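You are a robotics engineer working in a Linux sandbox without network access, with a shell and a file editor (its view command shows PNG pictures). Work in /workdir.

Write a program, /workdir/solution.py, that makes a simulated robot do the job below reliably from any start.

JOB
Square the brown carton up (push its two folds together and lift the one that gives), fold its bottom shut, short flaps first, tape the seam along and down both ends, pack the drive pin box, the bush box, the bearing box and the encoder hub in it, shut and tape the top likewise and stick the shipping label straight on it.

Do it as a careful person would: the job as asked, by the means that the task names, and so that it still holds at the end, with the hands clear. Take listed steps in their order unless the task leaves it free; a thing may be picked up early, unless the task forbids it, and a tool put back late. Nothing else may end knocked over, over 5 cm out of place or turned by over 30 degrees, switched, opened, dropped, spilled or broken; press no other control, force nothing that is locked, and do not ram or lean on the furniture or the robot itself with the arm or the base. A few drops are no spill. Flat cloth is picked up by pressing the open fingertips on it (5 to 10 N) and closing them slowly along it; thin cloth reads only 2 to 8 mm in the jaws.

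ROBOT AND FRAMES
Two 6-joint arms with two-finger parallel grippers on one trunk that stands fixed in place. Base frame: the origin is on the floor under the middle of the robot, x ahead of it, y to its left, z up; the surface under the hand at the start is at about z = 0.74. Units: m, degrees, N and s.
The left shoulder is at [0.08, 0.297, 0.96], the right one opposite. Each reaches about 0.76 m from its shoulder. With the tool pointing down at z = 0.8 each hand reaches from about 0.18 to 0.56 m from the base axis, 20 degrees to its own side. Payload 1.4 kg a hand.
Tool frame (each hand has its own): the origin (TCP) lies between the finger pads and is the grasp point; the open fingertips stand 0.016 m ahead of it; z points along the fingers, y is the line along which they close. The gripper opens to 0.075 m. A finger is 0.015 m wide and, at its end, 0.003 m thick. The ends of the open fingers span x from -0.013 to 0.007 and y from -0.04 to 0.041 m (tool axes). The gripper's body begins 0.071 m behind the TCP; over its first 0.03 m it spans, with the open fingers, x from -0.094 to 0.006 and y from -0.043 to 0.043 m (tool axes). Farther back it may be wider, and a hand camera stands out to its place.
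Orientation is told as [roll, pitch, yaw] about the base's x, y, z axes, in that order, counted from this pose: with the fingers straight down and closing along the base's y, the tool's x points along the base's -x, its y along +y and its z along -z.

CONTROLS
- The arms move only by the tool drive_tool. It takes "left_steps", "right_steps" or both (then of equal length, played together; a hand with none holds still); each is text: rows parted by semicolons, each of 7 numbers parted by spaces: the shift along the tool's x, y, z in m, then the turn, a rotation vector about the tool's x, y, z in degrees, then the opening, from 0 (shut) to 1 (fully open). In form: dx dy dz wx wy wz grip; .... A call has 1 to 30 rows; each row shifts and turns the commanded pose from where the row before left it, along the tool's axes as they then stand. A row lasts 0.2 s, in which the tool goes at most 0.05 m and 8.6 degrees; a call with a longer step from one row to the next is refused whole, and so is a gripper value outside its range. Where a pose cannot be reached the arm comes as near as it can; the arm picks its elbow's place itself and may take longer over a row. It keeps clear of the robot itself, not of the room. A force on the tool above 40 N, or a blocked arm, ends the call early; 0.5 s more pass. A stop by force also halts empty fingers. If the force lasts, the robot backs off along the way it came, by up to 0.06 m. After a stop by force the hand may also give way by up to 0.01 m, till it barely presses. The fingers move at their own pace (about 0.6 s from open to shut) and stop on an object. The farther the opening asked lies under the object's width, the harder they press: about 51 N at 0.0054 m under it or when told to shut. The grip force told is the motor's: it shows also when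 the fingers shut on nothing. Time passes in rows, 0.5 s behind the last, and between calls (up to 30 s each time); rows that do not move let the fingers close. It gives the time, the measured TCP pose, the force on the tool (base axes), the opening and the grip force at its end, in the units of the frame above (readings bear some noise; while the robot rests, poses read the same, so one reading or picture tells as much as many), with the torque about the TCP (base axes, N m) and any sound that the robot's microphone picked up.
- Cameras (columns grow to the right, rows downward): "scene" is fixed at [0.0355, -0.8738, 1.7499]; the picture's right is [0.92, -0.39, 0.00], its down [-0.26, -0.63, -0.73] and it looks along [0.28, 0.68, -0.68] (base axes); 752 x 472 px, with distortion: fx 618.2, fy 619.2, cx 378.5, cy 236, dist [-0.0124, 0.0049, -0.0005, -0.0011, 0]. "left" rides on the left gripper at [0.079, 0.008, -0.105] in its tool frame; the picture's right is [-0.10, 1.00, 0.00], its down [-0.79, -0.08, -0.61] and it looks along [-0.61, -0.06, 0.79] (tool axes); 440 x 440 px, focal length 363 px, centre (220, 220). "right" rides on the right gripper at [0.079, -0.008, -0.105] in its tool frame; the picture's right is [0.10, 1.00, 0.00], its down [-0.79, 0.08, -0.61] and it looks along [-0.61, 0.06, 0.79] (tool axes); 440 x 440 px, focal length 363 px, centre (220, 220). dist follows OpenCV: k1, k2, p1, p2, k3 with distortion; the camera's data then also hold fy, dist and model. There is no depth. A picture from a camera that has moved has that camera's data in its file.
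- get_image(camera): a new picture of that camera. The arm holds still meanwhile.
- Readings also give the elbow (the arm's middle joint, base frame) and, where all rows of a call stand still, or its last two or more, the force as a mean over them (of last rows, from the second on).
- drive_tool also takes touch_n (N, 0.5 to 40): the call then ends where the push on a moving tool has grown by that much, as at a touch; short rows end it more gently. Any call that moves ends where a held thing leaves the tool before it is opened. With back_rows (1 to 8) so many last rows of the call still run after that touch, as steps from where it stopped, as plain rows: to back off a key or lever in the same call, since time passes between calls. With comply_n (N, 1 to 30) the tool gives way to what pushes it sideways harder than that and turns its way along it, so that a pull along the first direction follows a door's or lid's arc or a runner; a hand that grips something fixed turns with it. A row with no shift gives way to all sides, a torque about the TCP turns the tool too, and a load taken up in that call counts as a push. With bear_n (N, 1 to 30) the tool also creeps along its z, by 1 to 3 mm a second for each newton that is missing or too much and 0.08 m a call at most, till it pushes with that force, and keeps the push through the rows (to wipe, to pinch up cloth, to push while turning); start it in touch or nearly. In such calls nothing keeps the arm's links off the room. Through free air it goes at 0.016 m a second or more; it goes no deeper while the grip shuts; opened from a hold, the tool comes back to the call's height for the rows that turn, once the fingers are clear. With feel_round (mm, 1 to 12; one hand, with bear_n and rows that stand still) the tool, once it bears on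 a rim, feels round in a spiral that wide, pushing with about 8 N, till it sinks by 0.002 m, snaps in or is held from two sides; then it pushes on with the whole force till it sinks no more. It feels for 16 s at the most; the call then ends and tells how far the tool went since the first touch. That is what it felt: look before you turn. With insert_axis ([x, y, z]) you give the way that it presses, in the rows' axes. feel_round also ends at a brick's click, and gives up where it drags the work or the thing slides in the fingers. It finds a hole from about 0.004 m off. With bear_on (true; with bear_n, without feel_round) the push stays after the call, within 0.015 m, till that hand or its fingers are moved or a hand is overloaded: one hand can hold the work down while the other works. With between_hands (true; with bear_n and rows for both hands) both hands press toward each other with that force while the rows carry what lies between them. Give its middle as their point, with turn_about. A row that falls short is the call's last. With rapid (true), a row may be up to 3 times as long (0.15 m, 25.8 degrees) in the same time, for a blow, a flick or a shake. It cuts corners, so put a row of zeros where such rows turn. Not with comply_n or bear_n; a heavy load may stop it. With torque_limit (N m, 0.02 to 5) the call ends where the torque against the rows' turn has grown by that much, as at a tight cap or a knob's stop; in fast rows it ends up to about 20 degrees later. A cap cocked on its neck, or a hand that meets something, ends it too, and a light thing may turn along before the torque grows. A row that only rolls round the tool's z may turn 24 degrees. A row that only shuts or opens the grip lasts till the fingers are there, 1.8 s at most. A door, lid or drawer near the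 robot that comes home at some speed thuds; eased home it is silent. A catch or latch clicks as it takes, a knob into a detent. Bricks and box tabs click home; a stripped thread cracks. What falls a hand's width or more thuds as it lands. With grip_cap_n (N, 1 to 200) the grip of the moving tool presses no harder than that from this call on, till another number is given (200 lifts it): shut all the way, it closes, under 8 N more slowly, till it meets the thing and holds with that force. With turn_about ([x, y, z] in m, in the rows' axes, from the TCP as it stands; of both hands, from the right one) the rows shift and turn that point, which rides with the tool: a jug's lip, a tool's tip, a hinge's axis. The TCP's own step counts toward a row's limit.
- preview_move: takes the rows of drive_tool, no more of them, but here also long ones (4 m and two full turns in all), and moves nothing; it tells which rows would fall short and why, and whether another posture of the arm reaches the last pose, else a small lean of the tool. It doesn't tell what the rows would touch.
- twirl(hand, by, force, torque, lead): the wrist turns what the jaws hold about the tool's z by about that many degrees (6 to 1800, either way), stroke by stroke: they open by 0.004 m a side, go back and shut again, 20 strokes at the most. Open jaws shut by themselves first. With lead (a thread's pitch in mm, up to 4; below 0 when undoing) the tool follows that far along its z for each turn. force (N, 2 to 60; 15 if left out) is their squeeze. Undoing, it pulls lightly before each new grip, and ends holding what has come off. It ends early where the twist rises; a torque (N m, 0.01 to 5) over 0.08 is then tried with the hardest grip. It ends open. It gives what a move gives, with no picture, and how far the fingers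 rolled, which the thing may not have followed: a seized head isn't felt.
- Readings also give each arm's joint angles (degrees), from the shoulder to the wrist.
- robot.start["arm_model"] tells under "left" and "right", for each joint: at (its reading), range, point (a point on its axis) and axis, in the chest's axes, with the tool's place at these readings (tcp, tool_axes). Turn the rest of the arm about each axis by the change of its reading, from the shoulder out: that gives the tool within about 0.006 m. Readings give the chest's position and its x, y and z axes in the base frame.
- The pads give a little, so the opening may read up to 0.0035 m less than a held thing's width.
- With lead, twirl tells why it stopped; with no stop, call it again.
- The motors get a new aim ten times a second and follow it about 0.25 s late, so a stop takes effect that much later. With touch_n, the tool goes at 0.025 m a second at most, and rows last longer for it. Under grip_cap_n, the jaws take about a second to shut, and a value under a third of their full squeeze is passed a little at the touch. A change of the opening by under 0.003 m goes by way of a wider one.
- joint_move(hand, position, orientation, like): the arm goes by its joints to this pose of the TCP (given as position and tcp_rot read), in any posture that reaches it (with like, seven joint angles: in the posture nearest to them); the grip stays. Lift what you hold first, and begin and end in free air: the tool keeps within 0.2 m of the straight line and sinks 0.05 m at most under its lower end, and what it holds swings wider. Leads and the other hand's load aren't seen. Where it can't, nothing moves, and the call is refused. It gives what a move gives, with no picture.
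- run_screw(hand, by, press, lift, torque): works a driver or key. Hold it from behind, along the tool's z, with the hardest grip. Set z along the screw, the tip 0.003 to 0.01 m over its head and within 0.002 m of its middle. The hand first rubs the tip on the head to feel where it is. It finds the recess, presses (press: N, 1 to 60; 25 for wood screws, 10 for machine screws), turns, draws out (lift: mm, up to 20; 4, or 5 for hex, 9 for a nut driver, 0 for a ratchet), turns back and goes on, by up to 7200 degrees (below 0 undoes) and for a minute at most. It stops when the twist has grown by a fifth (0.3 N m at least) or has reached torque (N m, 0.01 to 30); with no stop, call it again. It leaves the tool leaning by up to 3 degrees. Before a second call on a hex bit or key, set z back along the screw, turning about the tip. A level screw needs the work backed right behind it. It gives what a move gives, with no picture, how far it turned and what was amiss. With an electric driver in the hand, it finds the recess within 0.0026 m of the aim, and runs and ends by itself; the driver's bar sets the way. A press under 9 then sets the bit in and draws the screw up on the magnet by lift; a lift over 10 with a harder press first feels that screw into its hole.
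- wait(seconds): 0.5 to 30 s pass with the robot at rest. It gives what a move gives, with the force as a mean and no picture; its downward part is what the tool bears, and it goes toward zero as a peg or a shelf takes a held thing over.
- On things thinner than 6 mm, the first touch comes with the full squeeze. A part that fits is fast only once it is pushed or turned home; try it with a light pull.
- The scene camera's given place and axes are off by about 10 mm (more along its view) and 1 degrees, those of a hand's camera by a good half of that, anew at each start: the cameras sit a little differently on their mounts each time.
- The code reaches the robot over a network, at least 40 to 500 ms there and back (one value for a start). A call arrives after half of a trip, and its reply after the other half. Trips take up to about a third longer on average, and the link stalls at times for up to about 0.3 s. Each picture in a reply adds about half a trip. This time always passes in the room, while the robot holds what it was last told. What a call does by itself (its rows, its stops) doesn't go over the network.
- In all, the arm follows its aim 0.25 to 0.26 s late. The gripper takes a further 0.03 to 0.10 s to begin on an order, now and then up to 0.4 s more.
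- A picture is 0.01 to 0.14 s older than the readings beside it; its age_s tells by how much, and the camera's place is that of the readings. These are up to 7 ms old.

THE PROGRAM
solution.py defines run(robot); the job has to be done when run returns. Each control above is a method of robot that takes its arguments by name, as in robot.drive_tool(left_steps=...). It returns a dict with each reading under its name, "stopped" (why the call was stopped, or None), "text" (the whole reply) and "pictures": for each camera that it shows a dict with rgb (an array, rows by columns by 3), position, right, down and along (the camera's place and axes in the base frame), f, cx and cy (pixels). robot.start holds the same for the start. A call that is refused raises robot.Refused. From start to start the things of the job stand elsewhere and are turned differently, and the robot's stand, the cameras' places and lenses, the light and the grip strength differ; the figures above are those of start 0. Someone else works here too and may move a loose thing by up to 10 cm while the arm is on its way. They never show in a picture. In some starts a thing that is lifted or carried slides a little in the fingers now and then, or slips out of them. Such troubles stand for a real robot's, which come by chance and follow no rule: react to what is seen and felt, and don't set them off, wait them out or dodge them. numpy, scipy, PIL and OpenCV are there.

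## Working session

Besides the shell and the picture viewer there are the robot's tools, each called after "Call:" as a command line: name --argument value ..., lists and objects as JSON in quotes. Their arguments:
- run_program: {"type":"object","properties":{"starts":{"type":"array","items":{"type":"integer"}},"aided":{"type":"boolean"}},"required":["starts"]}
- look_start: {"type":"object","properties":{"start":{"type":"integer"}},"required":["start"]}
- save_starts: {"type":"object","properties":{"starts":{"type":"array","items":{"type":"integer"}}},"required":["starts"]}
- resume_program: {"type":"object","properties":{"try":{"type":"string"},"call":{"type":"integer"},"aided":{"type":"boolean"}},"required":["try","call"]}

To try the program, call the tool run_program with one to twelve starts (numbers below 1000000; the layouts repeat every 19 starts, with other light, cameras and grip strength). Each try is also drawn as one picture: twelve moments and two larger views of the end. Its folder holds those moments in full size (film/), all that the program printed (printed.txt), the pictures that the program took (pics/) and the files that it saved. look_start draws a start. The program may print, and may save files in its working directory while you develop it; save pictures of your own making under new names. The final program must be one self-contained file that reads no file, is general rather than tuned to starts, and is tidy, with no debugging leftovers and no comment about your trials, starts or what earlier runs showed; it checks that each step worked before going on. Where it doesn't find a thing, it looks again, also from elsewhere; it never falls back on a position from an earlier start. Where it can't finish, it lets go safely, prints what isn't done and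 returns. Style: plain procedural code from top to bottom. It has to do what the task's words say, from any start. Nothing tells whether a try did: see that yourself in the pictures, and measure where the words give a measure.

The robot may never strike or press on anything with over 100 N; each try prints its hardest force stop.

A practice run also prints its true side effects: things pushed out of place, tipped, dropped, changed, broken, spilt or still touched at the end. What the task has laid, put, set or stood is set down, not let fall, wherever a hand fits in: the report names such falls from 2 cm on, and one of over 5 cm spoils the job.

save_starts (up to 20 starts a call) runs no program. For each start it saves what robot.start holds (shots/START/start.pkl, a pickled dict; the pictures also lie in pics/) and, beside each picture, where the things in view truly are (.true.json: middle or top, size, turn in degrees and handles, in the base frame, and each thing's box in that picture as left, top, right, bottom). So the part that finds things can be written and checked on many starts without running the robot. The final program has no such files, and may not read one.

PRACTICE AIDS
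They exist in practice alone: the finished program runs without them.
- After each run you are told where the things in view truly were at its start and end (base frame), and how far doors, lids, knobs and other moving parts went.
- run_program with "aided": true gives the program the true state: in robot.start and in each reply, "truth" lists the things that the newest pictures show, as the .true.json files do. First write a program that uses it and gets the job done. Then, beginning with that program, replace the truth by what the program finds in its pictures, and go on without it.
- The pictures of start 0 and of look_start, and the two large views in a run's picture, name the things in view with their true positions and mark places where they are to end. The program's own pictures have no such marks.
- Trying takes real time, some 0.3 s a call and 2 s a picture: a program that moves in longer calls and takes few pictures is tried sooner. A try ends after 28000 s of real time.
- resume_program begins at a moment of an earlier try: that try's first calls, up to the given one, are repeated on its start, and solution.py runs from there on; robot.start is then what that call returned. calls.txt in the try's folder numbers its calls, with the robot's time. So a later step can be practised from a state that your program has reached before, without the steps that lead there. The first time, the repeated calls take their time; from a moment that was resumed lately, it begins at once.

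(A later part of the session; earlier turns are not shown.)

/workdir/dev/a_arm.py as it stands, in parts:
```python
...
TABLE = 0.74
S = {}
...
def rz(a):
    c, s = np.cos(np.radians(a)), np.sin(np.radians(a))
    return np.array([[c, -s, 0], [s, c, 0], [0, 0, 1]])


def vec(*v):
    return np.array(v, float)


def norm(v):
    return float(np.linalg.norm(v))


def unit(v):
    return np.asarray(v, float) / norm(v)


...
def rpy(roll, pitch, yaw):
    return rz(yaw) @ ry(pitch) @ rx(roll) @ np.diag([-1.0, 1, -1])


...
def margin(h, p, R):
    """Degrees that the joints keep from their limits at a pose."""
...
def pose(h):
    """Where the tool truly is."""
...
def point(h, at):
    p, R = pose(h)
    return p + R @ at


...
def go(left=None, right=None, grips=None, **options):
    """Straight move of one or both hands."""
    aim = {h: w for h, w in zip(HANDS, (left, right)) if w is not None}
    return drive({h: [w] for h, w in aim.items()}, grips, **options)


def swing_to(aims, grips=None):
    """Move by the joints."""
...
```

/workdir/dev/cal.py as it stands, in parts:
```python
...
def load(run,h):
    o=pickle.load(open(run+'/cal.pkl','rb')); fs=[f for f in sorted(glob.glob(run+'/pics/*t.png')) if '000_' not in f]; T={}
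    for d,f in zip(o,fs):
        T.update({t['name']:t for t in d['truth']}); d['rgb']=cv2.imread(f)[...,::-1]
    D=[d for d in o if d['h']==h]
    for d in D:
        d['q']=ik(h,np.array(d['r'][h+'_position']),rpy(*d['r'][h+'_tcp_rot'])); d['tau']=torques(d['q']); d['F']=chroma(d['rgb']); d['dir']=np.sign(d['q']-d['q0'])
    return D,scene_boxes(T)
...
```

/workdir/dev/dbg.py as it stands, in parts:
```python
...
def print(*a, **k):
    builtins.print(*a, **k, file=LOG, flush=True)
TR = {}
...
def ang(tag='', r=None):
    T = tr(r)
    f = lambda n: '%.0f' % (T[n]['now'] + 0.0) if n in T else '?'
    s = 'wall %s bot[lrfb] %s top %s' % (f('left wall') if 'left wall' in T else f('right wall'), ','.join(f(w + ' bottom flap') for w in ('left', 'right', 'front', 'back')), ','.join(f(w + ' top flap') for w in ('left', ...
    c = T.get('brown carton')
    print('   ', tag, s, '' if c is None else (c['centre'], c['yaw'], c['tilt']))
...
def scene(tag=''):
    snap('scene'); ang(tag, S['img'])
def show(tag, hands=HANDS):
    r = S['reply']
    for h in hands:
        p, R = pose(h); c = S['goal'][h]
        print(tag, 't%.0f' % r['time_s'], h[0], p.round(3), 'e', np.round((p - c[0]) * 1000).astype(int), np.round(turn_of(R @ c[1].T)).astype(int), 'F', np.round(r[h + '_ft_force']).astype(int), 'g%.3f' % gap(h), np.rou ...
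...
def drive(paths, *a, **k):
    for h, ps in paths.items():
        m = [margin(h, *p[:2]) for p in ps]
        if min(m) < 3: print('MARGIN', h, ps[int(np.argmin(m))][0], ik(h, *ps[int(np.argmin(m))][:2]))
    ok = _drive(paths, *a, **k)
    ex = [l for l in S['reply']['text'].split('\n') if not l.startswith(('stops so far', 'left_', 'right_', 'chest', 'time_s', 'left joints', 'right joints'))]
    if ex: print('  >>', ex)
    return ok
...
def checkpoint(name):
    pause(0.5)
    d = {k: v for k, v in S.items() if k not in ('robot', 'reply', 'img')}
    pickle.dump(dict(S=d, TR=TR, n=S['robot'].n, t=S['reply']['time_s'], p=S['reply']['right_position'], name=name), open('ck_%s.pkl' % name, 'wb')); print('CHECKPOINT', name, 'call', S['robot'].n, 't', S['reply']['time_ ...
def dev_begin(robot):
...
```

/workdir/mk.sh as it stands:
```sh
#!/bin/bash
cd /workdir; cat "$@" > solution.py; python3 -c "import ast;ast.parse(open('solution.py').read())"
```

View /workdir/start0/pics/000_scene.png

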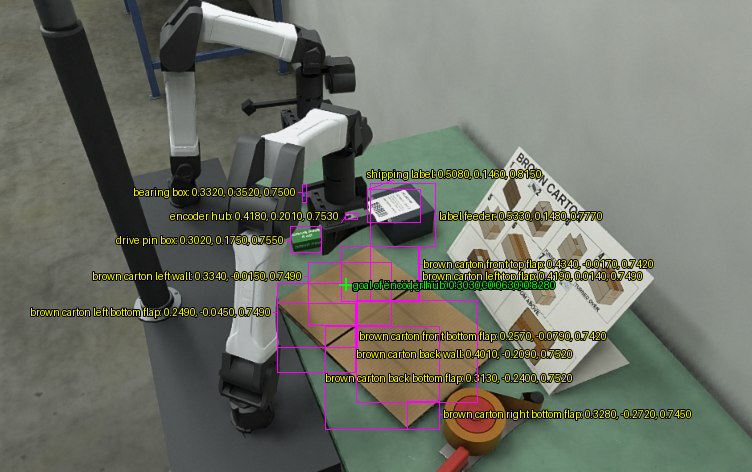

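```bash
cd /workdir; cat > /tmp/lay.py <<'E'
import json,glob,numpy as np
for s in range(19):
    T={}
    for f in glob.glob(f'shots/{s}/pics/*.true.json'):
        for t in json.load(open(f))['things']: T[t['name']]=t
    c=T.get('brown carton'); 
    if c is None: print(s,'none',list(T)); continue
    o=np.array(c['centre'][:2]); a=np.radians(c['yaw']+90); R=np.array([[np.cos(a),-np.sin(a)],[np.sin(a),np.cos(a)]])
    out='%2d c(%.3f,%.3f,%4.0f)'%(s,*o,c['yaw']+90)
    for k,n in (('pin','drive pin box'),('bush','bush box'),('bear','bearing box'),('hub','encoder hub'),('feed','label feeder'),('gun','red tape gun'),('leaf',None)):
        if n is None:
            n=[x for x in T if 'leaf' in x or 'sheet' in x or 'instr' in x]; n=n[0] if n else None
        t=T.get(n)
        if t: p=(np.array(t['centre'][:2])-o)@R; out+=' %s(%4.0f,%4.0f%s)'%(k,*(p*1000),',%.0f'%(t['yaw']-c['yaw']-90) if k in('feed','gun','leaf') else '')
    print(out)
print({n for s in range(19) for f in glob.glob(f'shots/{s}/pics/*.true.json') for n in [t['name'] for t in json.load(open(f))['things']]})
E
OMP_NUM_THREADS=1 timeout 60 python3 /tmp/lay.py
python3 - <<'E'
import cv2,numpy as np
ims=[cv2.resize(cv2.imread(f'/workdir/shots/{s}/pics/000_scene.png'),(470,295),interpolation=cv2.INTER_AREA) for s in range(16)]
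cv2.imwrite('/workdir/v/a.png',np.vstack([np.hstack(ims[i:i+4]) for i in range(0,16,4)]))
E
```

```text
 0 c(0.345,-0.048,  19) pin(  32, 225) bush(  30, 373) bear( 118, 382) hub( 150, 212) feed( 242, 124,-104)
 1 c(0.339,-0.113,   4) pin( -31, 396) bush( -86, 298) bear(  24, 280) hub( -28, 187) feed( 181, 169,-107)
 2 c(0.375,-0.115,   0) pin( -10, 300) bush(-103, 354) bear(-110, 248) hub( -68, 156)
3 none ['drive pin box', 'brown carton inside', 'bush box', 'bearing box', 'encoder hub', 'shipping label', 'brown carton front bottom flap', 'brown carton left bottom flap', 'brown carton back bottom flap', 'brown carton left wall', 'brown carton right bottom flap', 'brown carton back wall', 'brown carton right wall', 'brown carton left top flap', 'brown carton front top flap', 'brown carton back top flap']
 4 c(0.344,-0.111,  24) bush(  93, 357) bear(  11, 195) hub(  83, 170) feed( 257, 105,-141)
 5 c(0.350,-0.175, -12) pin(   5, 355) bush( -99, 413) bear(-151, 167) hub( -76, 188) feed( 145, 257,-48)
 6 c(0.384,-0.249,  14) pin( 100, 373) bush( -14, 426) bear( -66, 202) hub(  89, 204)
 7 c(0.335,-0.154, -11) pin( -68, 243) bush( -98, 355) bear(-182, 199) hub( -91, 458) feed( 128, 259,-86)
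 8 c(0.405,-0.190,   2) pin( -55, 306) bush(-153, 256) bear( -92, 405) hub( -18, 227)
 9 c(0.458,-0.188,  18) pin( 148, 336) bush( -17, 304) bear( -63, 207) hub(  71, 211)
10 c(0.414,-0.123,  -9) pin( -71, 345) bush(-216, 214) bear(-220, 311) hub( -56, 249) feed(  69, 216,-81)
11 c(0.425,-0.165,   0) pin(  17, 309) bear( -97, 219) hub( -14, 158) feed( 141, 245,-90) gun(  19,-398,5)
12 c(0.286,-0.189,   1) pin(   1, 460) bush(  -3, 357) bear( -84, 254) hub(  33, 259) feed( 205, 252,-92)
13 c(0.424,-0.209,   0) pin(  88, 355) bush( -81, 359) bear( -70, 209) hub(  21, 216)
14 none ['drive pin box', 'brown carton inside', 'bush box', 'bearing box', 'encoder hub', 'shipping label', 'brown carton left bottom flap', 'brown carton front bottom flap', 'brown carton left wall', 'brown carton back bottom flap', 'brown carton left top flap', 'brown carton back wall', 'brown carton right bottom flap', 'brown carton front top flap', 'brown carton right wall', 'brown carton back top flap']
15 c(0.347,-0.217,  30) bush( 133, 201) bear(  40, 230) hub( 259, 202) feed( 270,   5,-138) leaf( 233,-352,-124)
16 c(0.375,-0.115,   0) pin( -59, 400) bush(-134, 269) bear(-101, 156) hub( -15, 195) feed( 141, 245,-90)
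17 c(0.411,-0.102,   4) pin(  28, 406) bush(-112, 347) bear(  -2, 325) hub( -54, 238) feed( 124, 250,-103)
18 none ['drive pin box', 'brown carton inside', 'bush box', 'bearing box', 'encoder hub', 'shipping label', 'brown carton back bottom flap', 'brown carton front bottom flap', 'brown carton left bottom flap', 'brown carton back wall', 'brown carton right bottom flap', 'brown carton left wall', 'brown carton right wall', 'brown carton back top flap', 'brown carton front top flap', 'brown carton left top flap']
{'brown carton inside', 'brown carton left wall', 'brown carton left top flap', 'encoder hub', 'brown carton right bottom flap', 'brown carton back wall', 'shipping label', 'drive pin box', 'brown carton back bottom flap', 'brown carton front top flap', 'brown carton front bottom flap', 'bearing box', 'brown carton right wall', 'brown carton', 'brown carton right top flap', 'brown carton left bottom flap', 'bush box', 'brown carton back top flap', 'red tape gun', 'leaflet', 'label feeder'}
```

View /workdir/v/a.png

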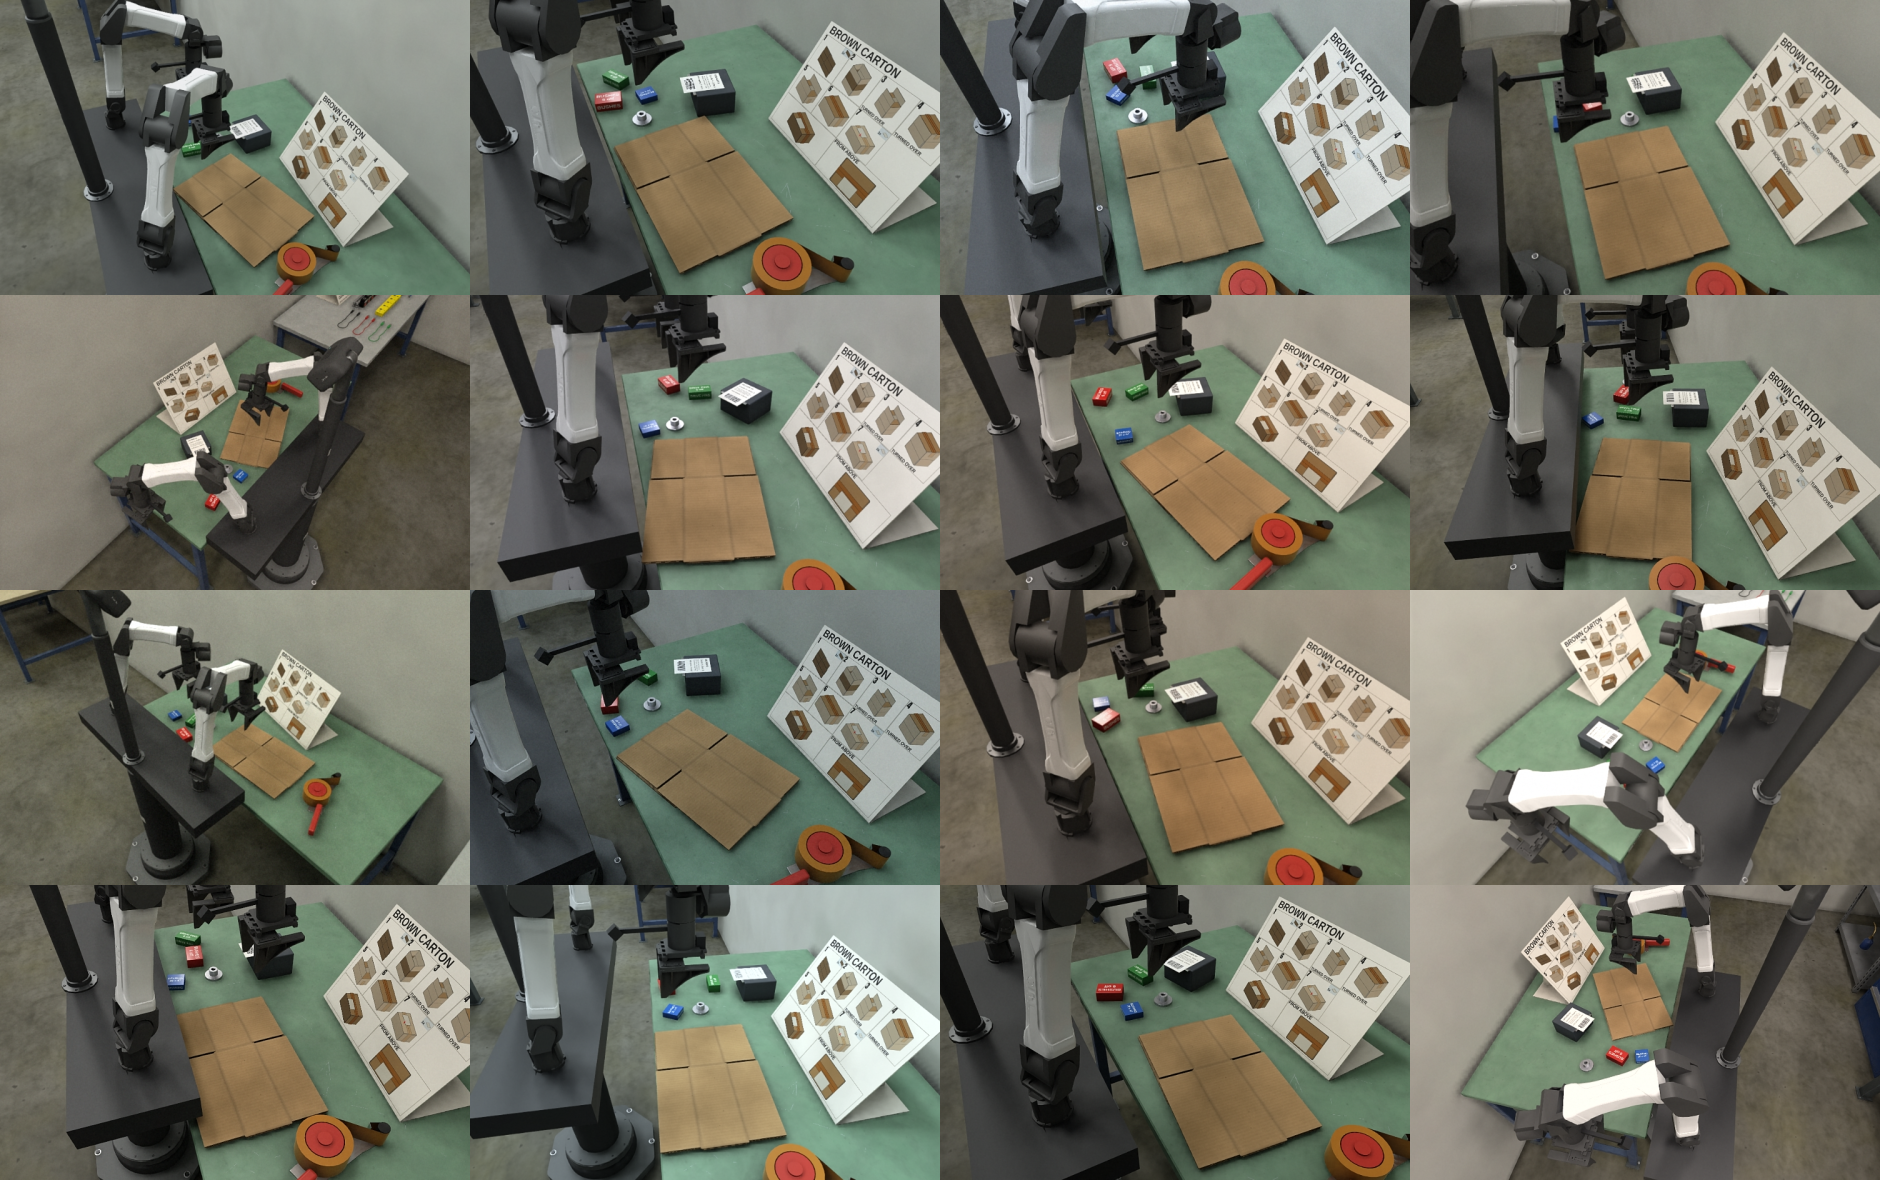

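```bash
cd /workdir; cat > dev/f1.py <<'E'
L, W, H, FLAP = 0.24, 0.17, 0.101, 0.086
def tip(P, R, at, push=None):
    return P - R @ at, R, push, at
def square(c, yaw):
    C = rz(yaw); n, e = C[:, 0], -C[:, 1]
    o = vec(c[0], c[1], TABLE)
    at = {'left': vec(-0.002, -0.004, 0.010), 'right': vec(-0.002, 0.004, 0.010)}
    end = {'left': vec(0, 0.003, 0.016), 'right': vec(0, -0.003, 0.016)}
    RL, RR = C @ rpy(-15, 0, 0), C @ rpy(37, 0, 0)
    A, B = o - 0.122 * e, o + 0.292 * e
    swing_to({'left': tip(A - 0.016 * e + 0.1 * Z, RL, end['left'])[:2], 'right': tip(B + 0.02 * e + 0.1 * Z, RR, end['right'])[:2]}, {'left': 0, 'right': 0})
    go(tip(A - 0.016 * e + 0.012 * Z, RL, end['left']), tip(B + 0.02 * e + 0.012 * Z, RR, end['right']), step=0.025); show('above')
    go(tip(A - 0.014 * e, RL, end['left'], -2 * Z), tip(B + 0.02 * e, RR, end['right'], -2 * Z), step=0.006); show('down')
    go(tip(A - 0.006 * e, RL, end['left'], -2 * Z + 3 * e), tip(B + 0.002 * e, RR, end['right'], -2 * Z - 3 * e), step=0.006); show('in'); ang()
    dist = lambda: norm(point('left', at['left']) - point('right', at['right']))
    print(dist())
    A = point('left', at['left']); A[2] = TABLE + 0.006; D = dist()
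    for a, f in ((3, 3), (7, 3), (11, 3), (11, 6), (11, 9)):
        d = e * np.cos(np.radians(a)) + Z * np.sin(np.radians(a))
        go(tip(A, RL, at['left'], f * d - Z), tip(A + D * d, RR, at['right'], -f * d), step=0.008); show('lift%d' % a); ang(dist())
    for th, al in [(30, -1), (45, 3), (60, 10), (75, 18), (90, 25), (105, 32), (120, 38), (135, 43), (142, 45)]:
        t, a = np.radians([th, al]); A = 0.242 * (-e * np.cos(a) + Z * np.sin(a)); B = 0.173 * (e * np.cos(t - a) + Z * np.sin(t - a))
        K = o + 0.085 * e - (A + B) @ e / 2 * e + (0.005 - min(0, A[2])) * Z; d = unit(B - A); f = min(1, th / 75)
        go(tip(K + A, C @ rpy(-15 - 30 * f * f, 0, 0), at['left'], 3 * d), tip(K + B, RR, at['right'], -3 * d), step=0.015); show('th%d' % th); ang(dist())
        if th in (30, 90, 142): scene()
    for th, al in [(130, 35), (115, 22), (100, 10), (90, 2)]:
        t, a = np.radians([th, al]); A = 0.242 * (-e * np.cos(a) + Z * np.sin(a)); B = 0.173 * (e * np.cos(t - a) + Z * np.sin(t - a))
        K = o + (0.12 + 0.085) * e + 0.005 * Z if 0 else o + 0.085 * e - (A + B) @ e / 2 * e + 0.005 * Z; d = unit(B - A)
        go(tip(K + A, C @ rpy(-45, 0, 0), at['left'], 2 * d), tip(K + B, RR, at['right'], -2 * d), step=0.015); show('th%d' % th); ang(dist())
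    go(tip(K + A - 0.025 * e + 0.003 * Z, C @ rpy(-45, 0, 0), at['left']), tip(K + B + 0.03 * e, RR, at['right']), step=0.01); scene('free')
def run(robot):
    if not dev_begin(robot):
        t = TR['brown carton']; square(t['centre'], t['yaw'] + 90); checkpoint('square')
E
./mk.sh dev/a_arm.py dev/dbg.py dev/f1.py
```

```text
(no output)
```

Call:
run_program --starts '[16]' --aided true

```text
start 16: the program ran to its end; ended at 35 s after 28 calls; force stops 0; side effects: spares carton left is still touched; picture: runs/019_start16/film.png
truly, at the start (base frame, m): brown carton middle [0.375, -0.115, 0.742], turned -90.0 degrees; drive pin box middle [0.316, 0.285, 0.755], turned 128.0 degrees; brown carton inside top [0.33, -0.115, 0.828], turned -90.0 degrees; bush box middle [0.241, 0.154, 0.755], turned -159.0 degrees; bearing box middle [0.274, 0.041, 0.75], turned -92.0 degrees; encoder hub middle [0.36, 0.08, 0.753], turned -90.0 degrees; shipping label middle [0.49, 0.13, 0.815], turned -90.0 degrees; brown carton front bottom flap middle [0.281, -0.115, 0.742], turned to 0.0 degrees (shut 90.0, open 0.0); brown carton left bottom flap middle [0.285, -0.08, 0.749], turned to 0.0 degrees (shut 90.0, open 0.0); brown carton left wall middle [0.375, -0.08, 0.749], turned to 2.0 degrees (shut 90.0, open 0.0); brown carton back bottom flap middle [0.281, -0.285, 0.752], turned to 0.0 degrees (shut 90.0, open 0.0); brown carton back wall middle [0.375, -0.285, 0.752], turned to 178.0 degrees (shut 90.0, open 0.0); brown carton left top flap middle [0.465, -0.08, 0.749], turned to 0.0 degrees (shut 90.0, open 0.0); brown carton front top flap middle [0.469, -0.115, 0.742], turned to 0.0 degrees (shut 90.0, open 0.0); label feeder middle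 [0.516, 0.13, 0.777], turned -90.0 degrees; brown carton right bottom flap middle [0.285, -0.32, 0.745], turned to -0.0 degrees (shut 90.0, open 0.0)
truly, at the end (base frame, m): brown carton middle [0.375, -0.101, 0.742], turned -90.0 degrees; drive pin box middle [0.316, 0.285, 0.755], turned 128.0 degrees; brown carton inside top [0.33, -0.102, 0.828], turned -90.0 degrees; bush box middle [0.241, 0.154, 0.755], turned -159.0 degrees; bearing box middle [0.274, 0.042, 0.75], turned -91.0 degrees; encoder hub middle [0.36, 0.08, 0.753], turned -90.0 degrees; shipping label middle [0.49, 0.13, 0.815], turned -90.0 degrees; brown carton left wall middle [0.375, -0.066, 0.749], turned to 2.0 degrees (shut 90.0, open 0.0); brown carton left bottom flap middle [0.285, -0.067, 0.749], turned to 0.0 degrees (shut 90.0, open 0.0); brown carton left top flap middle [0.465, -0.066, 0.749], turned to 0.0 degrees (shut 90.0, open 0.0); brown carton front bottom flap middle [0.281, -0.102, 0.742], turned to 0.0 degrees (shut 90.0, open 0.0); brown carton front top flap middle [0.469, -0.101, 0.742], turned to 0.0 degrees (shut 90.0, open 0.0); brown carton right wall middle [0.376, -0.307, 0.745], turned to 2.0 degrees (shut 90.0, open 0.0); brown carton back wall middle [0.376, -0.271, 0.752], turned to 178.0 degrees (shut 90.0, open 0.0); brown carton right bottom flap middle [0.286, -0.307, 0.745], turned to -0.0 degrees (shut 90.0, open 0.0); brown carton right top flap middle [0.466, -0.306, 0.745], turned to -0.0 degrees (shut 90.0, open 0.0)
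truly, parts that move: brown carton front bottom flap turns from 90 (shut) to 0 (open) degrees: 0 at the start, 0 to 0 on the way, 0 at the end; brown carton left bottom flap turns from 90 (shut) to 0 (open) degrees: 0 at the start, 0 to 0 on the way, 0 at the end; brown carton left wall turns from 90 (shut) to 0 (open) degrees: 2 at the start, 2 to 2 on the way, 2 at the end; brown carton back bottom flap turns from 90 (shut) to 0 (open) degrees: 0 at the start, 0 to 0 on the way, 0 at the end; brown carton back wall turns from 90 (shut) to 0 (open) degrees: 178 at the start, 178 to 178 on the way, 178 at the end; brown carton left top flap turns from 90 (shut) to 0 (open) degrees: 0 at the start, 0 to 0 on the way, 0 at the end; brown carton front top flap turns from 90 (shut) to 0 (open) degrees: 0 at the start, 0 to 0 on the way, 0 at the end; brown carton right bottom flap turns from 90 (shut) to 0 (open) degrees: -0 at the start, -0 to -0 on the way, -0 at the end
```

```bash
cd /workdir; ./L; ./M 4 1 1,4p
```

```text
above t5 l [0.373 0.027 0.772] e [-2  3  4] [1 0 0] F [0 0 1] g0.000 [34 44 94 32 78 34]
above t5 r [ 0.368 -0.426  0.78 ] e [-7  8 13] [ 2  2 -1] F [-1  2  4] g0.000 [-34  55  80  68  60 -38]
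down t6 l [0.375 0.027 0.76 ] e [0 5 4] [1 0 0] F [-3  1 10] g0.000 [34 45 94 30 78 34]
down t6 r [ 0.368 -0.421  0.778] e [-7 14 23] [ 5  2 -2] F [-1 -1 20] g0.000 [-34  57  80  68  58 -39]
in t8 l [0.377 0.021 0.76 ] e [2 7 3] [2 0 2] F [-4  9 11] g0.000 [35 46 93 30 79 37]
in t8 r [ 0.369 -0.4    0.777] e [-6 16 22] [ 6  2 -2] F [-1 -8 19] g0.000 [-32  55  84  65  56 -37]
     wall 2 bot[lrfb] 0,0,?,0 top 0,0,?,? ([0.375, -0.115, 0.742], -90.0, 0)
0.4067440067890057
lift3 t10 l [0.379 0.023 0.76 ] e [2 1 6] [2 0 3] F [-6  2 15] g0.000 [34 46 94 30 79 37]
lift3 t10 r [ 0.374 -0.39   0.778] e [-3 10  5] [ 3  1 -1] F [ 3 -2 -2] g0.000 [-30  52  88  61  56 -34]
    0.39813625203466607 wall 2 bot[lrfb] 0,0,?,0 top 0,0,?,? ([0.375, -0.115, 0.742], -90.0, 0)
lift7 t11 l [0.378 0.022 0.76 ] e [1 0 6] [1 0 3] F [-7  4 15] g0.000 [34 46 94 30 79 37]
lift7 t11 r [ 0.377 -0.39   0.803] e [0 8 2] [ 3  0 -1] F [ 2 -1 -1] g0.000 [-29  48  88  64  56 -34]
    0.3993989659038246 wall 2 bot[lrfb] 0,0,?,? top 0,0,?,0 ([0.375, -0.115, 0.742], -90.0, 0)
lift11 t13 l [0.378 0.022 0.76 ] e [1 0 6] [1 0 3] F [-7  4 14] g0.000 [34 46 94 30 79 37]
lift11 t13 r [ 0.378 -0.386  0.831] e [1 7 2] [ 2  0 -1] F [ 0 -1 -1] g0.000 [-29  45  87  68  56 -33]
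    0.39977876633142545 wall 2 bot[lrfb] 0,0,?,? top 0,0,?,0 ([0.375, -0.115, 0.742], -90.0, 0)
lift11 t14 l [0.377 0.02  0.763] e [ 0 -2  8] [0 1 3] F [-5  6 16] g0.000 [34 46 94 30 77 37]
lift11 t14 r [ 0.376 -0.381  0.835] e [-1 12  6] [ 4  1 -2] F [ 3 -2  0] g0.000 [-29  44  87  69  55 -32]
    0.3922573779023859 wall 2 bot[lrfb] 0,0,?,? top 0,0,?,0 ([0.375, -0.115, 0.742], -90.0, 0)
lift11 t15 l [0.378 0.016 0.764] e [ 1 -6  9] [0 1 5] F [-5 11 17] g0.000 [34 46 94 29 76 39]
lift11 t15 r [ 0.377 -0.375  0.841] e [ 0 18 11] [ 6  1 -3] F [0 0 0] g0.000 [-29  45  87  70  53 -32]
    0.38326873785362947 wall 2 bot[lrfb] 0,0,?,? top 0,0,?,0 ([0.375, -0.115, 0.742], -90.0, 0)
th30 t16 l [0.378 0.015 0.76 ] e [ 5 13  7] [5 0 5] F [-5 12 24] g0.000 [34 45 95 28 77 39]
th30 t16 r [ 0.375 -0.396  0.846] e [2 9 2] [ 3  0 -2] F [ 1  0 -2] g0.000 [-30  44  84  72  56 -34]
    0.4054540673070542 wall 2 bot[lrfb] 0,0,?,? top 0,0,0,? ([0.375, -0.115, 0.742], -90.0, 0)
     wall 2 bot[lrfb] 0,0,0,? top 0,?,0,? ([0.375, -0.115, 0.742], -90.0, 0)
th45 t18 l [0.38  0.012 0.764] e [ 7 19 -1] [7 0 5] F [-5 13 20] g0.000 [34 44 97 24 75 39]
th45 t18 r [ 0.374 -0.389  0.867] e [1 6 1] [ 2  0 -1] F [ 0  0 -2] g0.000 [-29  41  85  74  57 -34]
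    0.398856633466306 wall 2 bot[lrfb] 0,0,0,? top 0,?,0,? ([0.375, -0.115, 0.742], -90.0, 0)
th60 t19 l [ 0.374 -0.022  0.796] e [ 1 -6  3] [-2  0  0] F [ 3 -2 -1] g0.000 [ 33  41 101  14  60  39]
th60 t19 r [ 0.374 -0.38   0.883] e [1 4 0] [ 2  0 -1] F [ 3 -3  0] g0.000 [-28  38  85  75  57 -32]
    0.35021650950534844 wall 2 bot[lrfb] 0,0,0,? top 0,?,0,? ([0.375, -0.115, 0.742], -90.0, 0)
th75 t20 l [ 0.373 -0.031  0.825] e [ 0 -3  1] [-1  0  0] F [ 2 -1 -1] g0.000 [ 32  37 106   6  52  40]
th75 t20 r [ 0.374 -0.368  0.897] e [1 4 1] [ 2  0 -1] F [ 2 -1  0] g0.000 [-26  36  86  76  56 -30]
    0.32473940433973186 wall 2 bot[lrfb] 0,0,0,? top 0,?,0,? ([0.375, -0.115, 0.742], -90.0, 0)
th90 t22 l [ 0.375 -0.05   0.856] e [ 2 -6  4] [-2 -1 -1] F [ 0  0 -2] g0.000 [ 33  35 103   9  51  42]
th90 t22 r [ 0.374 -0.351  0.909] e [1 4 1] [ 1  0 -1] F [ 2 -2 -1] g0.000 [-24  33  87  76  56 -28]
    0.28692724109020273 wall 2 bot[lrfb] 0,0,0,0 top 0,?,0,? ([0.375, -0.115, 0.742], -90.0, 0)
     wall 2 bot[lrfb] 0,0,0,? top 0,0,0,? ([0.375, -0.115, 0.742], -90.0, 0)
th105 t23 l [ 0.374 -0.069  0.881] e [ 1 -7  3] [-3 -1 -1] F [ 1  0 -1] g0.000 [35 34 98 13 52 45]
th105 t23 r [ 0.371 -0.332  0.919] e [-2  5  3] [ 2  1 -1] F [ 2 -1  0] g0.000 [-21  30  89  76  55 -25]
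    0.24603101530106056 wall 2 bot[lrfb] 0,0,0,0 top 0,?,0,? ([0.375, -0.115, 0.742], -90.0, 0)
th120 t24 l [ 0.374 -0.09   0.904] e [ 1 -7  5] [-3 -1 -1] F [-1  0 -1] g0.000 [37 34 93 17 53 47]
th120 t24 r [ 0.37  -0.311  0.925] e [-3  6  3] [2 1 0] F [ 2 -1  0] g0.000 [-18  28  91  75  54 -22]
    0.20221186394179685 wall 2 bot[lrfb] 0,0,0,0 top 0,?,0,? ([0.375, -0.115, 0.742], -90.0, 0)
th135 t25 l [ 0.374 -0.112  0.923] e [ 1 -8  9] [-3 -1 -1] F [-2  3  0] g0.000 [40 35 87 21 55 49]
th135 t25 r [ 0.37  -0.289  0.927] e [-3  6  4] [2 1 0] F [ 3 -2  0] g0.000 [-15  26  94  72  53 -18]
    0.15719614380810576 wall 2 bot[lrfb] 0,0,0,0 top 0,?,?,0 ([0.375, -0.115, 0.742], -90.0, 0)
th142 t26 l [ 0.373 -0.122  0.929] e [ 0 -7  8] [-3 -1 -1] F [-4  3  0] g0.000 [41 36 84 22 56 50]
th142 t26 r [ 0.369 -0.279  0.927] e [-4  5  5] [ 2  1 -1] F [ 3 -2  1] g0.000 [-14  25  95  70  52 -16]
    0.13716263247427588 wall 2 bot[lrfb] 0,0,0,0 top 0,?,?,0 ([0.375, -0.115, 0.742], -90.0, 0)
     wall 2 bot[lrfb] 0,0,0,0 top 0,?,?,0 ([0.375, -0.115, 0.742], -90.0, 0)
th130 t28 l [ 0.372 -0.103  0.894] e [-1 -4  6] [-1  0  0] F [0 0 1] g0.000 [39 36 91 18 56 49]
th130 t28 r [ 0.374 -0.294  0.928] e [1 7 5] [ 2  0 -1] F [-2  2 -1] g0.000 [-16  26  93  71  53 -18]
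    0.17531318450356967 wall 2 bot[lrfb] 0,?,0,0 top 0,?,0,0 ([0.375, -0.115, 0.742], -90.0, 0)
th115 t30 l [ 0.375 -0.087  0.846] e [ 2 -5  6] [-1  0  0] F [0 0 1] g0.000 [38 40 97  9 55 48]
th115 t30 r [ 0.375 -0.311  0.927] e [2 5 4] [ 2  0 -1] F [-2  2  0] g0.000 [-18  28  91  74  54 -21]
    0.2199009764719732 wall 2 bot[lrfb] 0,?,0,0 top 0,?,0,0 ([0.375, -0.115, 0.742], -90.0, 0)
th100 t31 l [ 0.373 -0.076  0.798] e [ 0 -5  6] [-1  0  0] F [0 0 1] g0.000 [ 36  45 101   1  54  47]
th100 t31 r [ 0.376 -0.324  0.927] e [3 5 3] [ 2  0 -1] F [-1  2  0] g0.000 [-20  29  89  75  54 -23]
    0.2619328475971381 wall 2 bot[lrfb] 0,?,0,0 top 0,?,0,0 ([0.375, -0.115, 0.742], -90.0, 0)
th90 t32 l [ 0.373 -0.07   0.764] e [ 0 -4  6] [-1  0  0] F [0 0 1] g0.000 [ 36  50 102  -5  54  46]
th90 t32 r [ 0.376 -0.329  0.925] e [3 4 2] [ 1  0 -1] F [-2  2  0] g0.000 [-21  29  88  76  55 -24]
    0.2880403768212609 wall 2 bot[lrfb] 0,?,0,? top 0,0,0,0 ([0.375, -0.115, 0.742], -90.0, 0)
    free wall 2 bot[lrfb] 0,0,0,? top 0,0,0,? ([0.375, -0.101, 0.742], -90.0, 0)
CHECKPOINT square call 28 t 35.3
```

```bash
cd /workdir
cat > dev/f2.py <<'E'
def tip(P, R, at, push=None):
    return P - R @ at, R, push, at
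def low(h):
    p, R = pose(h)
    return min((p + R @ vec(x, y, 0.016))[2] for x in (-0.01, 0.006) for y in (-0.003, 0.003))
def run(robot):
    dev_begin(robot)
    t = TR['brown carton inside']; C = rz(t['yaw'] + 90); o = vec(*t['top'][:2], TABLE) + 0.045 * C[:, 0]
    end = vec(0, 0, 0.016)
    for h, P, rs in (('left', o + C @ vec(0.165, 0.0, 0), [(0, 0, 0), (-15, 0, 0), (-35, 0, 0)]), ('right', o + C @ vec(-0.16, -0.22, 0), [(0, 0, 0), (25, 0, 0)])):
        for r in rs:
            R = C @ rpy(*r)
            if h == 'left': R = C @ rz(-60) @ rpy(*r)
            if margin(h, *tip(P, R, end)[:2]) < 3: print('skip', h, r); continue
            swing_to({h: tip(P + 0.1 * Z, R, end)[:2]}, {h: 0})
            drive({h: [tip(P + 0.02 * Z, R, end)]})
            for dz in (0.008, 0.004, 0, -0.004, -0.008):
                drive({h: [tip(P + dz * Z, R, end)]}, step=0.005); print(h, r, dz, 'low %.4f' % low(h), np.round(S['reply'][h + '_ft_force']))
            drive({h: [tip(P + 0.15 * Z, R, end)]})
        swing_to({h: (vec(0.3, 0.3 if h == 'left' else -0.3, 0.96), rpy(0, 0, 0))})
E
./mk.sh dev/a_arm.py dev/dbg.py dev/f2.py
```

```text
(no output)
```

Call:
run_program --starts '[16,9,13]' --aided true

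```text
start 16: the program crashed; ended at 0 s after 0 calls; force stops 0; side effects: none; picture: runs/020_start16/film.png
truly, at the start (base frame, m): brown carton middle [0.375, -0.115, 0.742], turned -90.0 degrees; drive pin box middle [0.316, 0.285, 0.755], turned 128.0 degrees; brown carton inside top [0.33, -0.115, 0.828], turned -90.0 degrees; bush box middle [0.241, 0.154, 0.755], turned -159.0 degrees; bearing box middle [0.274, 0.041, 0.75], turned -92.0 degrees; encoder hub middle [0.36, 0.08, 0.753], turned -90.0 degrees; shipping label middle [0.49, 0.13, 0.815], turned -90.0 degrees; brown carton front bottom flap middle [0.281, -0.115, 0.742], turned to 0.0 degrees (shut 90.0, open 0.0); brown carton left bottom flap middle [0.285, -0.08, 0.749], turned to 0.0 degrees (shut 90.0, open 0.0); brown carton left wall middle [0.375, -0.08, 0.749], turned to 2.0 degrees (shut 90.0, open 0.0); brown carton back bottom flap middle [0.281, -0.285, 0.752], turned to 0.0 degrees (shut 90.0, open 0.0); brown carton back wall middle [0.375, -0.285, 0.752], turned to 178.0 degrees (shut 90.0, open 0.0); brown carton left top flap middle [0.465, -0.08, 0.749], turned to 0.0 degrees (shut 90.0, open 0.0); brown carton front top flap middle [0.469, -0.115, 0.742], turned to 0.0 degrees (shut 90.0, open 0.0); label feeder middle [0.516, 0.13, 0.777], turned -90.0 degrees; brown carton right bottom flap middle [0.285, -0.32, 0.745], turned to -0.0 degrees (shut 90.0, open 0.0)
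truly, at the end (base frame, m): brown carton middle [0.375, -0.115, 0.742], turned -90.0 degrees; drive pin box middle [0.316, 0.285, 0.755], turned 128.0 degrees; brown carton inside top [0.33, -0.115, 0.828], turned -90.0 degrees; bush box middle [0.241, 0.154, 0.755], turned -159.0 degrees; bearing box middle [0.274, 0.041, 0.75], turned -92.0 degrees; encoder hub middle [0.36, 0.08, 0.753], turned -90.0 degrees; shipping label middle [0.49, 0.13, 0.815], turned -90.0 degrees; brown carton front bottom flap middle [0.281, -0.115, 0.742], turned to 0.0 degrees (shut 90.0, open 0.0); brown carton left bottom flap middle [0.285, -0.08, 0.749], turned to 0.0 degrees (shut 90.0, open 0.0); brown carton left wall middle [0.375, -0.08, 0.749], turned to 2.0 degrees (shut 90.0, open 0.0); brown carton back bottom flap middle [0.281, -0.285, 0.752], turned to 0.0 degrees (shut 90.0, open 0.0); brown carton back wall middle [0.375, -0.285, 0.752], turned to 178.0 degrees (shut 90.0, open 0.0); brown carton left top flap middle [0.465, -0.08, 0.749], turned to 0.0 degrees (shut 90.0, open 0.0); brown carton front top flap middle [0.469, -0.115, 0.742], turned to 0.0 degrees (shut 90.0, open 0.0); label feeder middle [0.516, 0.13, 0.777], turned -90.0 degrees; brown carton right bottom flap middle [0.285, -0.32, 0.745], turned to -0.0 degrees (shut 90.0, open 0.0)
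truly, parts that move: brown carton front bottom flap turns from 90 (shut) to 0 (open) degrees: 0 at the start, 0 to 0 on the way, 0 at the end; brown carton left bottom flap turns from 90 (shut) to 0 (open) degrees: 0 at the start, 0 to 0 on the way, 0 at the end; brown carton left wall turns from 90 (shut) to 0 (open) degrees: 2 at the start, 2 to 2 on the way, 2 at the end; brown carton back bottom flap turns from 90 (shut) to 0 (open) degrees: 0 at the start, 0 to 0 on the way, 0 at the end; brown carton back wall turns from 90 (shut) to 0 (open) degrees: 178 at the start, 178 to 178 on the way, 178 at the end; brown carton left top flap turns from 90 (shut) to 0 (open) degrees: 0 at the start, 0 to 0 on the way, 0 at the end; brown carton front top flap turns from 90 (shut) to 0 (open) degrees: 0 at the start, 0 to 0 on the way, 0 at the end; brown carton right bottom flap turns from 90 (shut) to 0 (open) degrees: -0 at the start, -0 to -0 on the way, -0 at the end
Traceback (most recent call last):
  File "solution.py", line 357, in run
    t = TR['brown carton inside']; C = rz(t['yaw'] + 90); o = vec(*t['top'][:2], TABLE) + 0.045 * C[:, 0]
        ~~^^^^^^^^^^^^^^^^^^^^^^^
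KeyError: 'brown carton inside'

start 9: the program crashed; ended at 0 s after 0 calls; force stops 0; side effects: none; picture: runs/020_start9/film.png
truly, at the start (base frame, m): brown carton middle [0.458, -0.188, 0.742], turned -72.0 degrees; drive pin box middle [0.495, 0.177, 0.755], turned 110.0 degrees; brown carton inside top [0.415, -0.202, 0.828], turned -72.0 degrees; bush box middle [0.348, 0.096, 0.755], turned 70.0 degrees; bearing box middle [0.334, -0.011, 0.75], turned 98.0 degrees; encoder hub middle [0.46, 0.035, 0.753], turned 165.0 degrees; shipping label middle [0.62, 0.073, 0.815], turned -113.0 degrees; brown carton left bottom flap middle [0.361, -0.183, 0.749], turned to 0.0 degrees (shut 90.0, open 0.0); brown carton front bottom flap middle [0.369, -0.217, 0.742], turned to 0.0 degrees (shut 90.0, open 0.0); brown carton left wall middle [0.446, -0.154, 0.749], turned to 2.0 degrees (shut 90.0, open 0.0); brown carton left top flap middle [0.532, -0.126, 0.749], turned to 0.0 degrees (shut 90.0, open 0.0); brown carton back bottom flap middle [0.422, -0.378, 0.752], turned to 0.0 degrees (shut 90.0, open 0.0); brown carton front top flap middle [0.547, -0.158, 0.742], turned to 0.0 degrees (shut 90.0, open 0.0); brown carton back wall middle [0.511, -0.349, 0.752], turned to 178.0 degrees (shut 90.0, open 0.0); brown carton right bottom flap middle [0.437, -0.411, 0.745], turned to -0.0 degrees (shut 90.0, open 0.0); brown carton right wall middle [0.522, -0.382, 0.745], turned to 2.0 degrees (shut 90.0, open 0.0)
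truly, at the end (base frame, m): brown carton middle [0.458, -0.188, 0.742], turned -72.0 degrees; drive pin box middle [0.495, 0.177, 0.755], turned 110.0 degrees; brown carton inside top [0.415, -0.202, 0.828], turned -72.0 degrees; bush box middle [0.348, 0.096, 0.755], turned 70.0 degrees; bearing box middle [0.334, -0.011, 0.75], turned 98.0 degrees; encoder hub middle [0.46, 0.035, 0.753], turned 165.0 degrees; shipping label middle [0.62, 0.073, 0.815], turned -113.0 degrees; brown carton left bottom flap middle [0.361, -0.183, 0.749], turned to 0.0 degrees (shut 90.0, open 0.0); brown carton front bottom flap middle [0.369, -0.217, 0.742], turned to 0.0 degrees (shut 90.0, open 0.0); brown carton left wall middle [0.446, -0.154, 0.749], turned to 2.0 degrees (shut 90.0, open 0.0); brown carton left top flap middle [0.532, -0.126, 0.749], turned to 0.0 degrees (shut 90.0, open 0.0); brown carton back bottom flap middle [0.422, -0.378, 0.752], turned to 0.0 degrees (shut 90.0, open 0.0); brown carton front top flap middle [0.547, -0.158, 0.742], turned to 0.0 degrees (shut 90.0, open 0.0); brown carton back wall middle [0.511, -0.349, 0.752], turned to 178.0 degrees (shut 90.0, open 0.0); brown carton right bottom flap middle [0.437, -0.411, 0.745], turned to -0.0 degrees (shut 90.0, open 0.0); brown carton right wall middle [0.522, -0.382, 0.745], turned to 2.0 degrees (shut 90.0, open 0.0)
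truly, parts that move: brown carton left bottom flap turns from 90 (shut) to 0 (open) degrees: 0 at the start, 0 to 0 on the way, 0 at the end; brown carton front bottom flap turns from 90 (shut) to 0 (open) degrees: 0 at the start, 0 to 0 on the way, 0 at the end; brown carton left wall turns from 90 (shut) to 0 (open) degrees: 2 at the start, 2 to 2 on the way, 2 at the end; brown carton left top flap turns from 90 (shut) to 0 (open) degrees: 0 at the start, 0 to 0 on the way, 0 at the end; brown carton back bottom flap turns from 90 (shut) to 0 (open) degrees: 0 at the start, 0 to 0 on the way, 0 at the end; brown carton front top flap turns from 90 (shut) to 0 (open) degrees: 0 at the start, 0 to 0 on the way, 0 at the end; brown carton back wall turns from 90 (shut) to 0 (open) degrees: 178 at the start, 178 to 178 on the way, 178 at the end; brown carton right bottom flap turns from 90 (shut) to 0 (open) degrees: -0 at the start, -0 to -0 on the way, -0 at the end
Traceback (most recent call last):
  File "solution.py", line 357, in run
    t = TR['brown carton inside']; C = rz(t['yaw'] + 90); o = vec(*t['top'][:2], TABLE) + 0.045 * C[:, 0]
        ~~^^^^^^^^^^^^^^^^^^^^^^^
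KeyError: 'brown carton inside'

start 13: the program crashed; ended at 0 s after 0 calls; force stops 0; side effects: none; picture: runs/020_start13/film.png
truly, at the start (base frame, m): brown carton middle [0.424, -0.209, 0.742], turned -90.0 degrees; drive pin box middle [0.512, 0.146, 0.755], turned 87.0 degrees; brown carton inside top [0.379, -0.209, 0.828], turned -90.0 degrees; bush box middle [0.343, 0.15, 0.755], turned -83.0 degrees; bearing box middle [0.354, 0.0, 0.75], turned 61.0 degrees; encoder hub middle [0.445, 0.007, 0.753], turned 35.0 degrees; shipping label middle [0.623, 0.093, 0.815], turned -91.0 degrees; brown carton left bottom flap middle [0.334, -0.174, 0.749], turned to 0.0 degrees (shut 90.0, open 0.0); brown carton front bottom flap middle [0.33, -0.209, 0.742], turned to 0.0 degrees (shut 90.0, open 0.0); brown carton left wall middle [0.424, -0.174, 0.749], turned to 2.0 degrees (shut 90.0, open 0.0); brown carton back bottom flap middle [0.329, -0.379, 0.752], turned to 0.0 degrees (shut 90.0, open 0.0); brown carton back wall middle [0.423, -0.379, 0.752], turned to 178.0 degrees (shut 90.0, open 0.0); brown carton right bottom flap middle [0.333, -0.414, 0.745], turned to -0.0 degrees (shut 90.0, open 0.0); brown carton left top flap middle [0.514, -0.175, 0.749], turned to 0.0 degrees (shut 90.0, open 0.0); brown carton front top flap middle [0.518, -0.21, 0.742], turned to 0.0 degrees (shut 90.0, open 0.0); brown carton right wall middle [0.423, -0.414, 0.745], turned to 2.0 degrees (shut 90.0, open 0.0)
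truly, at the end (base frame, m): brown carton middle [0.424, -0.209, 0.742], turned -90.0 degrees; drive pin box middle [0.512, 0.146, 0.755], turned 87.0 degrees; brown carton inside top [0.379, -0.209, 0.828], turned -90.0 degrees; bush box middle [0.343, 0.15, 0.755], turned -83.0 degrees; bearing box middle [0.354, 0.0, 0.75], turned 61.0 degrees; encoder hub middle [0.445, 0.007, 0.753], turned 35.0 degrees; shipping label middle [0.623, 0.093, 0.815], turned -91.0 degrees; brown carton left bottom flap middle [0.334, -0.174, 0.749], turned to 0.0 degrees (shut 90.0, open 0.0); brown carton front bottom flap middle [0.33, -0.209, 0.742], turned to 0.0 degrees (shut 90.0, open 0.0); brown carton left wall middle [0.424, -0.174, 0.749], turned to 2.0 degrees (shut 90.0, open 0.0); brown carton back bottom flap middle [0.329, -0.379, 0.752], turned to 0.0 degrees (shut 90.0, open 0.0); brown carton back wall middle [0.423, -0.379, 0.752], turned to 178.0 degrees (shut 90.0, open 0.0); brown carton right bottom flap middle [0.333, -0.414, 0.745], turned to -0.0 degrees (shut 90.0, open 0.0); brown carton left top flap middle [0.514, -0.175, 0.749], turned to 0.0 degrees (shut 90.0, open 0.0); brown carton front top flap middle [0.518, -0.21, 0.742], turned to 0.0 degrees (shut 90.0, open 0.0); brown carton right wall middle [0.423, -0.414, 0.745], turned to 2.0 degrees (shut 90.0, open 0.0)
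truly, parts that move: brown carton left bottom flap turns from 90 (shut) to 0 (open) degrees: 0 at the start, 0 to 0 on the way, 0 at the end; brown carton front bottom flap turns from 90 (shut) to 0 (open) degrees: 0 at the start, 0 to 0 on the way, 0 at the end; brown carton left wall turns from 90 (shut) to 0 (open) degrees: 2 at the start, 2 to 2 on the way, 2 at the end; brown carton back bottom flap turns from 90 (shut) to 0 (open) degrees: 0 at the start, 0 to 0 on the way, 0 at the end; brown carton back wall turns from 90 (shut) to 0 (open) degrees: 178 at the start, 178 to 178 on the way, 178 at the end; brown carton right bottom flap turns from 90 (shut) to 0 (open) degrees: -0 at the start, -0 to -0 on the way, -0 at the end; brown carton left top flap turns from 90 (shut) to 0 (open) degrees: 0 at the start, 0 to 0 on the way, 0 at the end; brown carton front top flap turns from 90 (shut) to 0 (open) degrees: 0 at the start, 0 to 0 on the way, 0 at the end
Traceback (most recent call last):
  File "solution.py", line 357, in run
    t = TR['brown carton inside']; C = rz(t['yaw'] + 90); o = vec(*t['top'][:2], TABLE) + 0.045 * C[:, 0]
        ~~^^^^^^^^^^^^^^^^^^^^^^^
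KeyError: 'brown carton inside'
```

```bash
cd /workdir; for d in $(ls -d runs/*/ | tail -3); do echo $d; cat $d/log.txt | cut -c1-100; done
```

```text
runs/020_start13/
runs/020_start16/
runs/020_start9/
```

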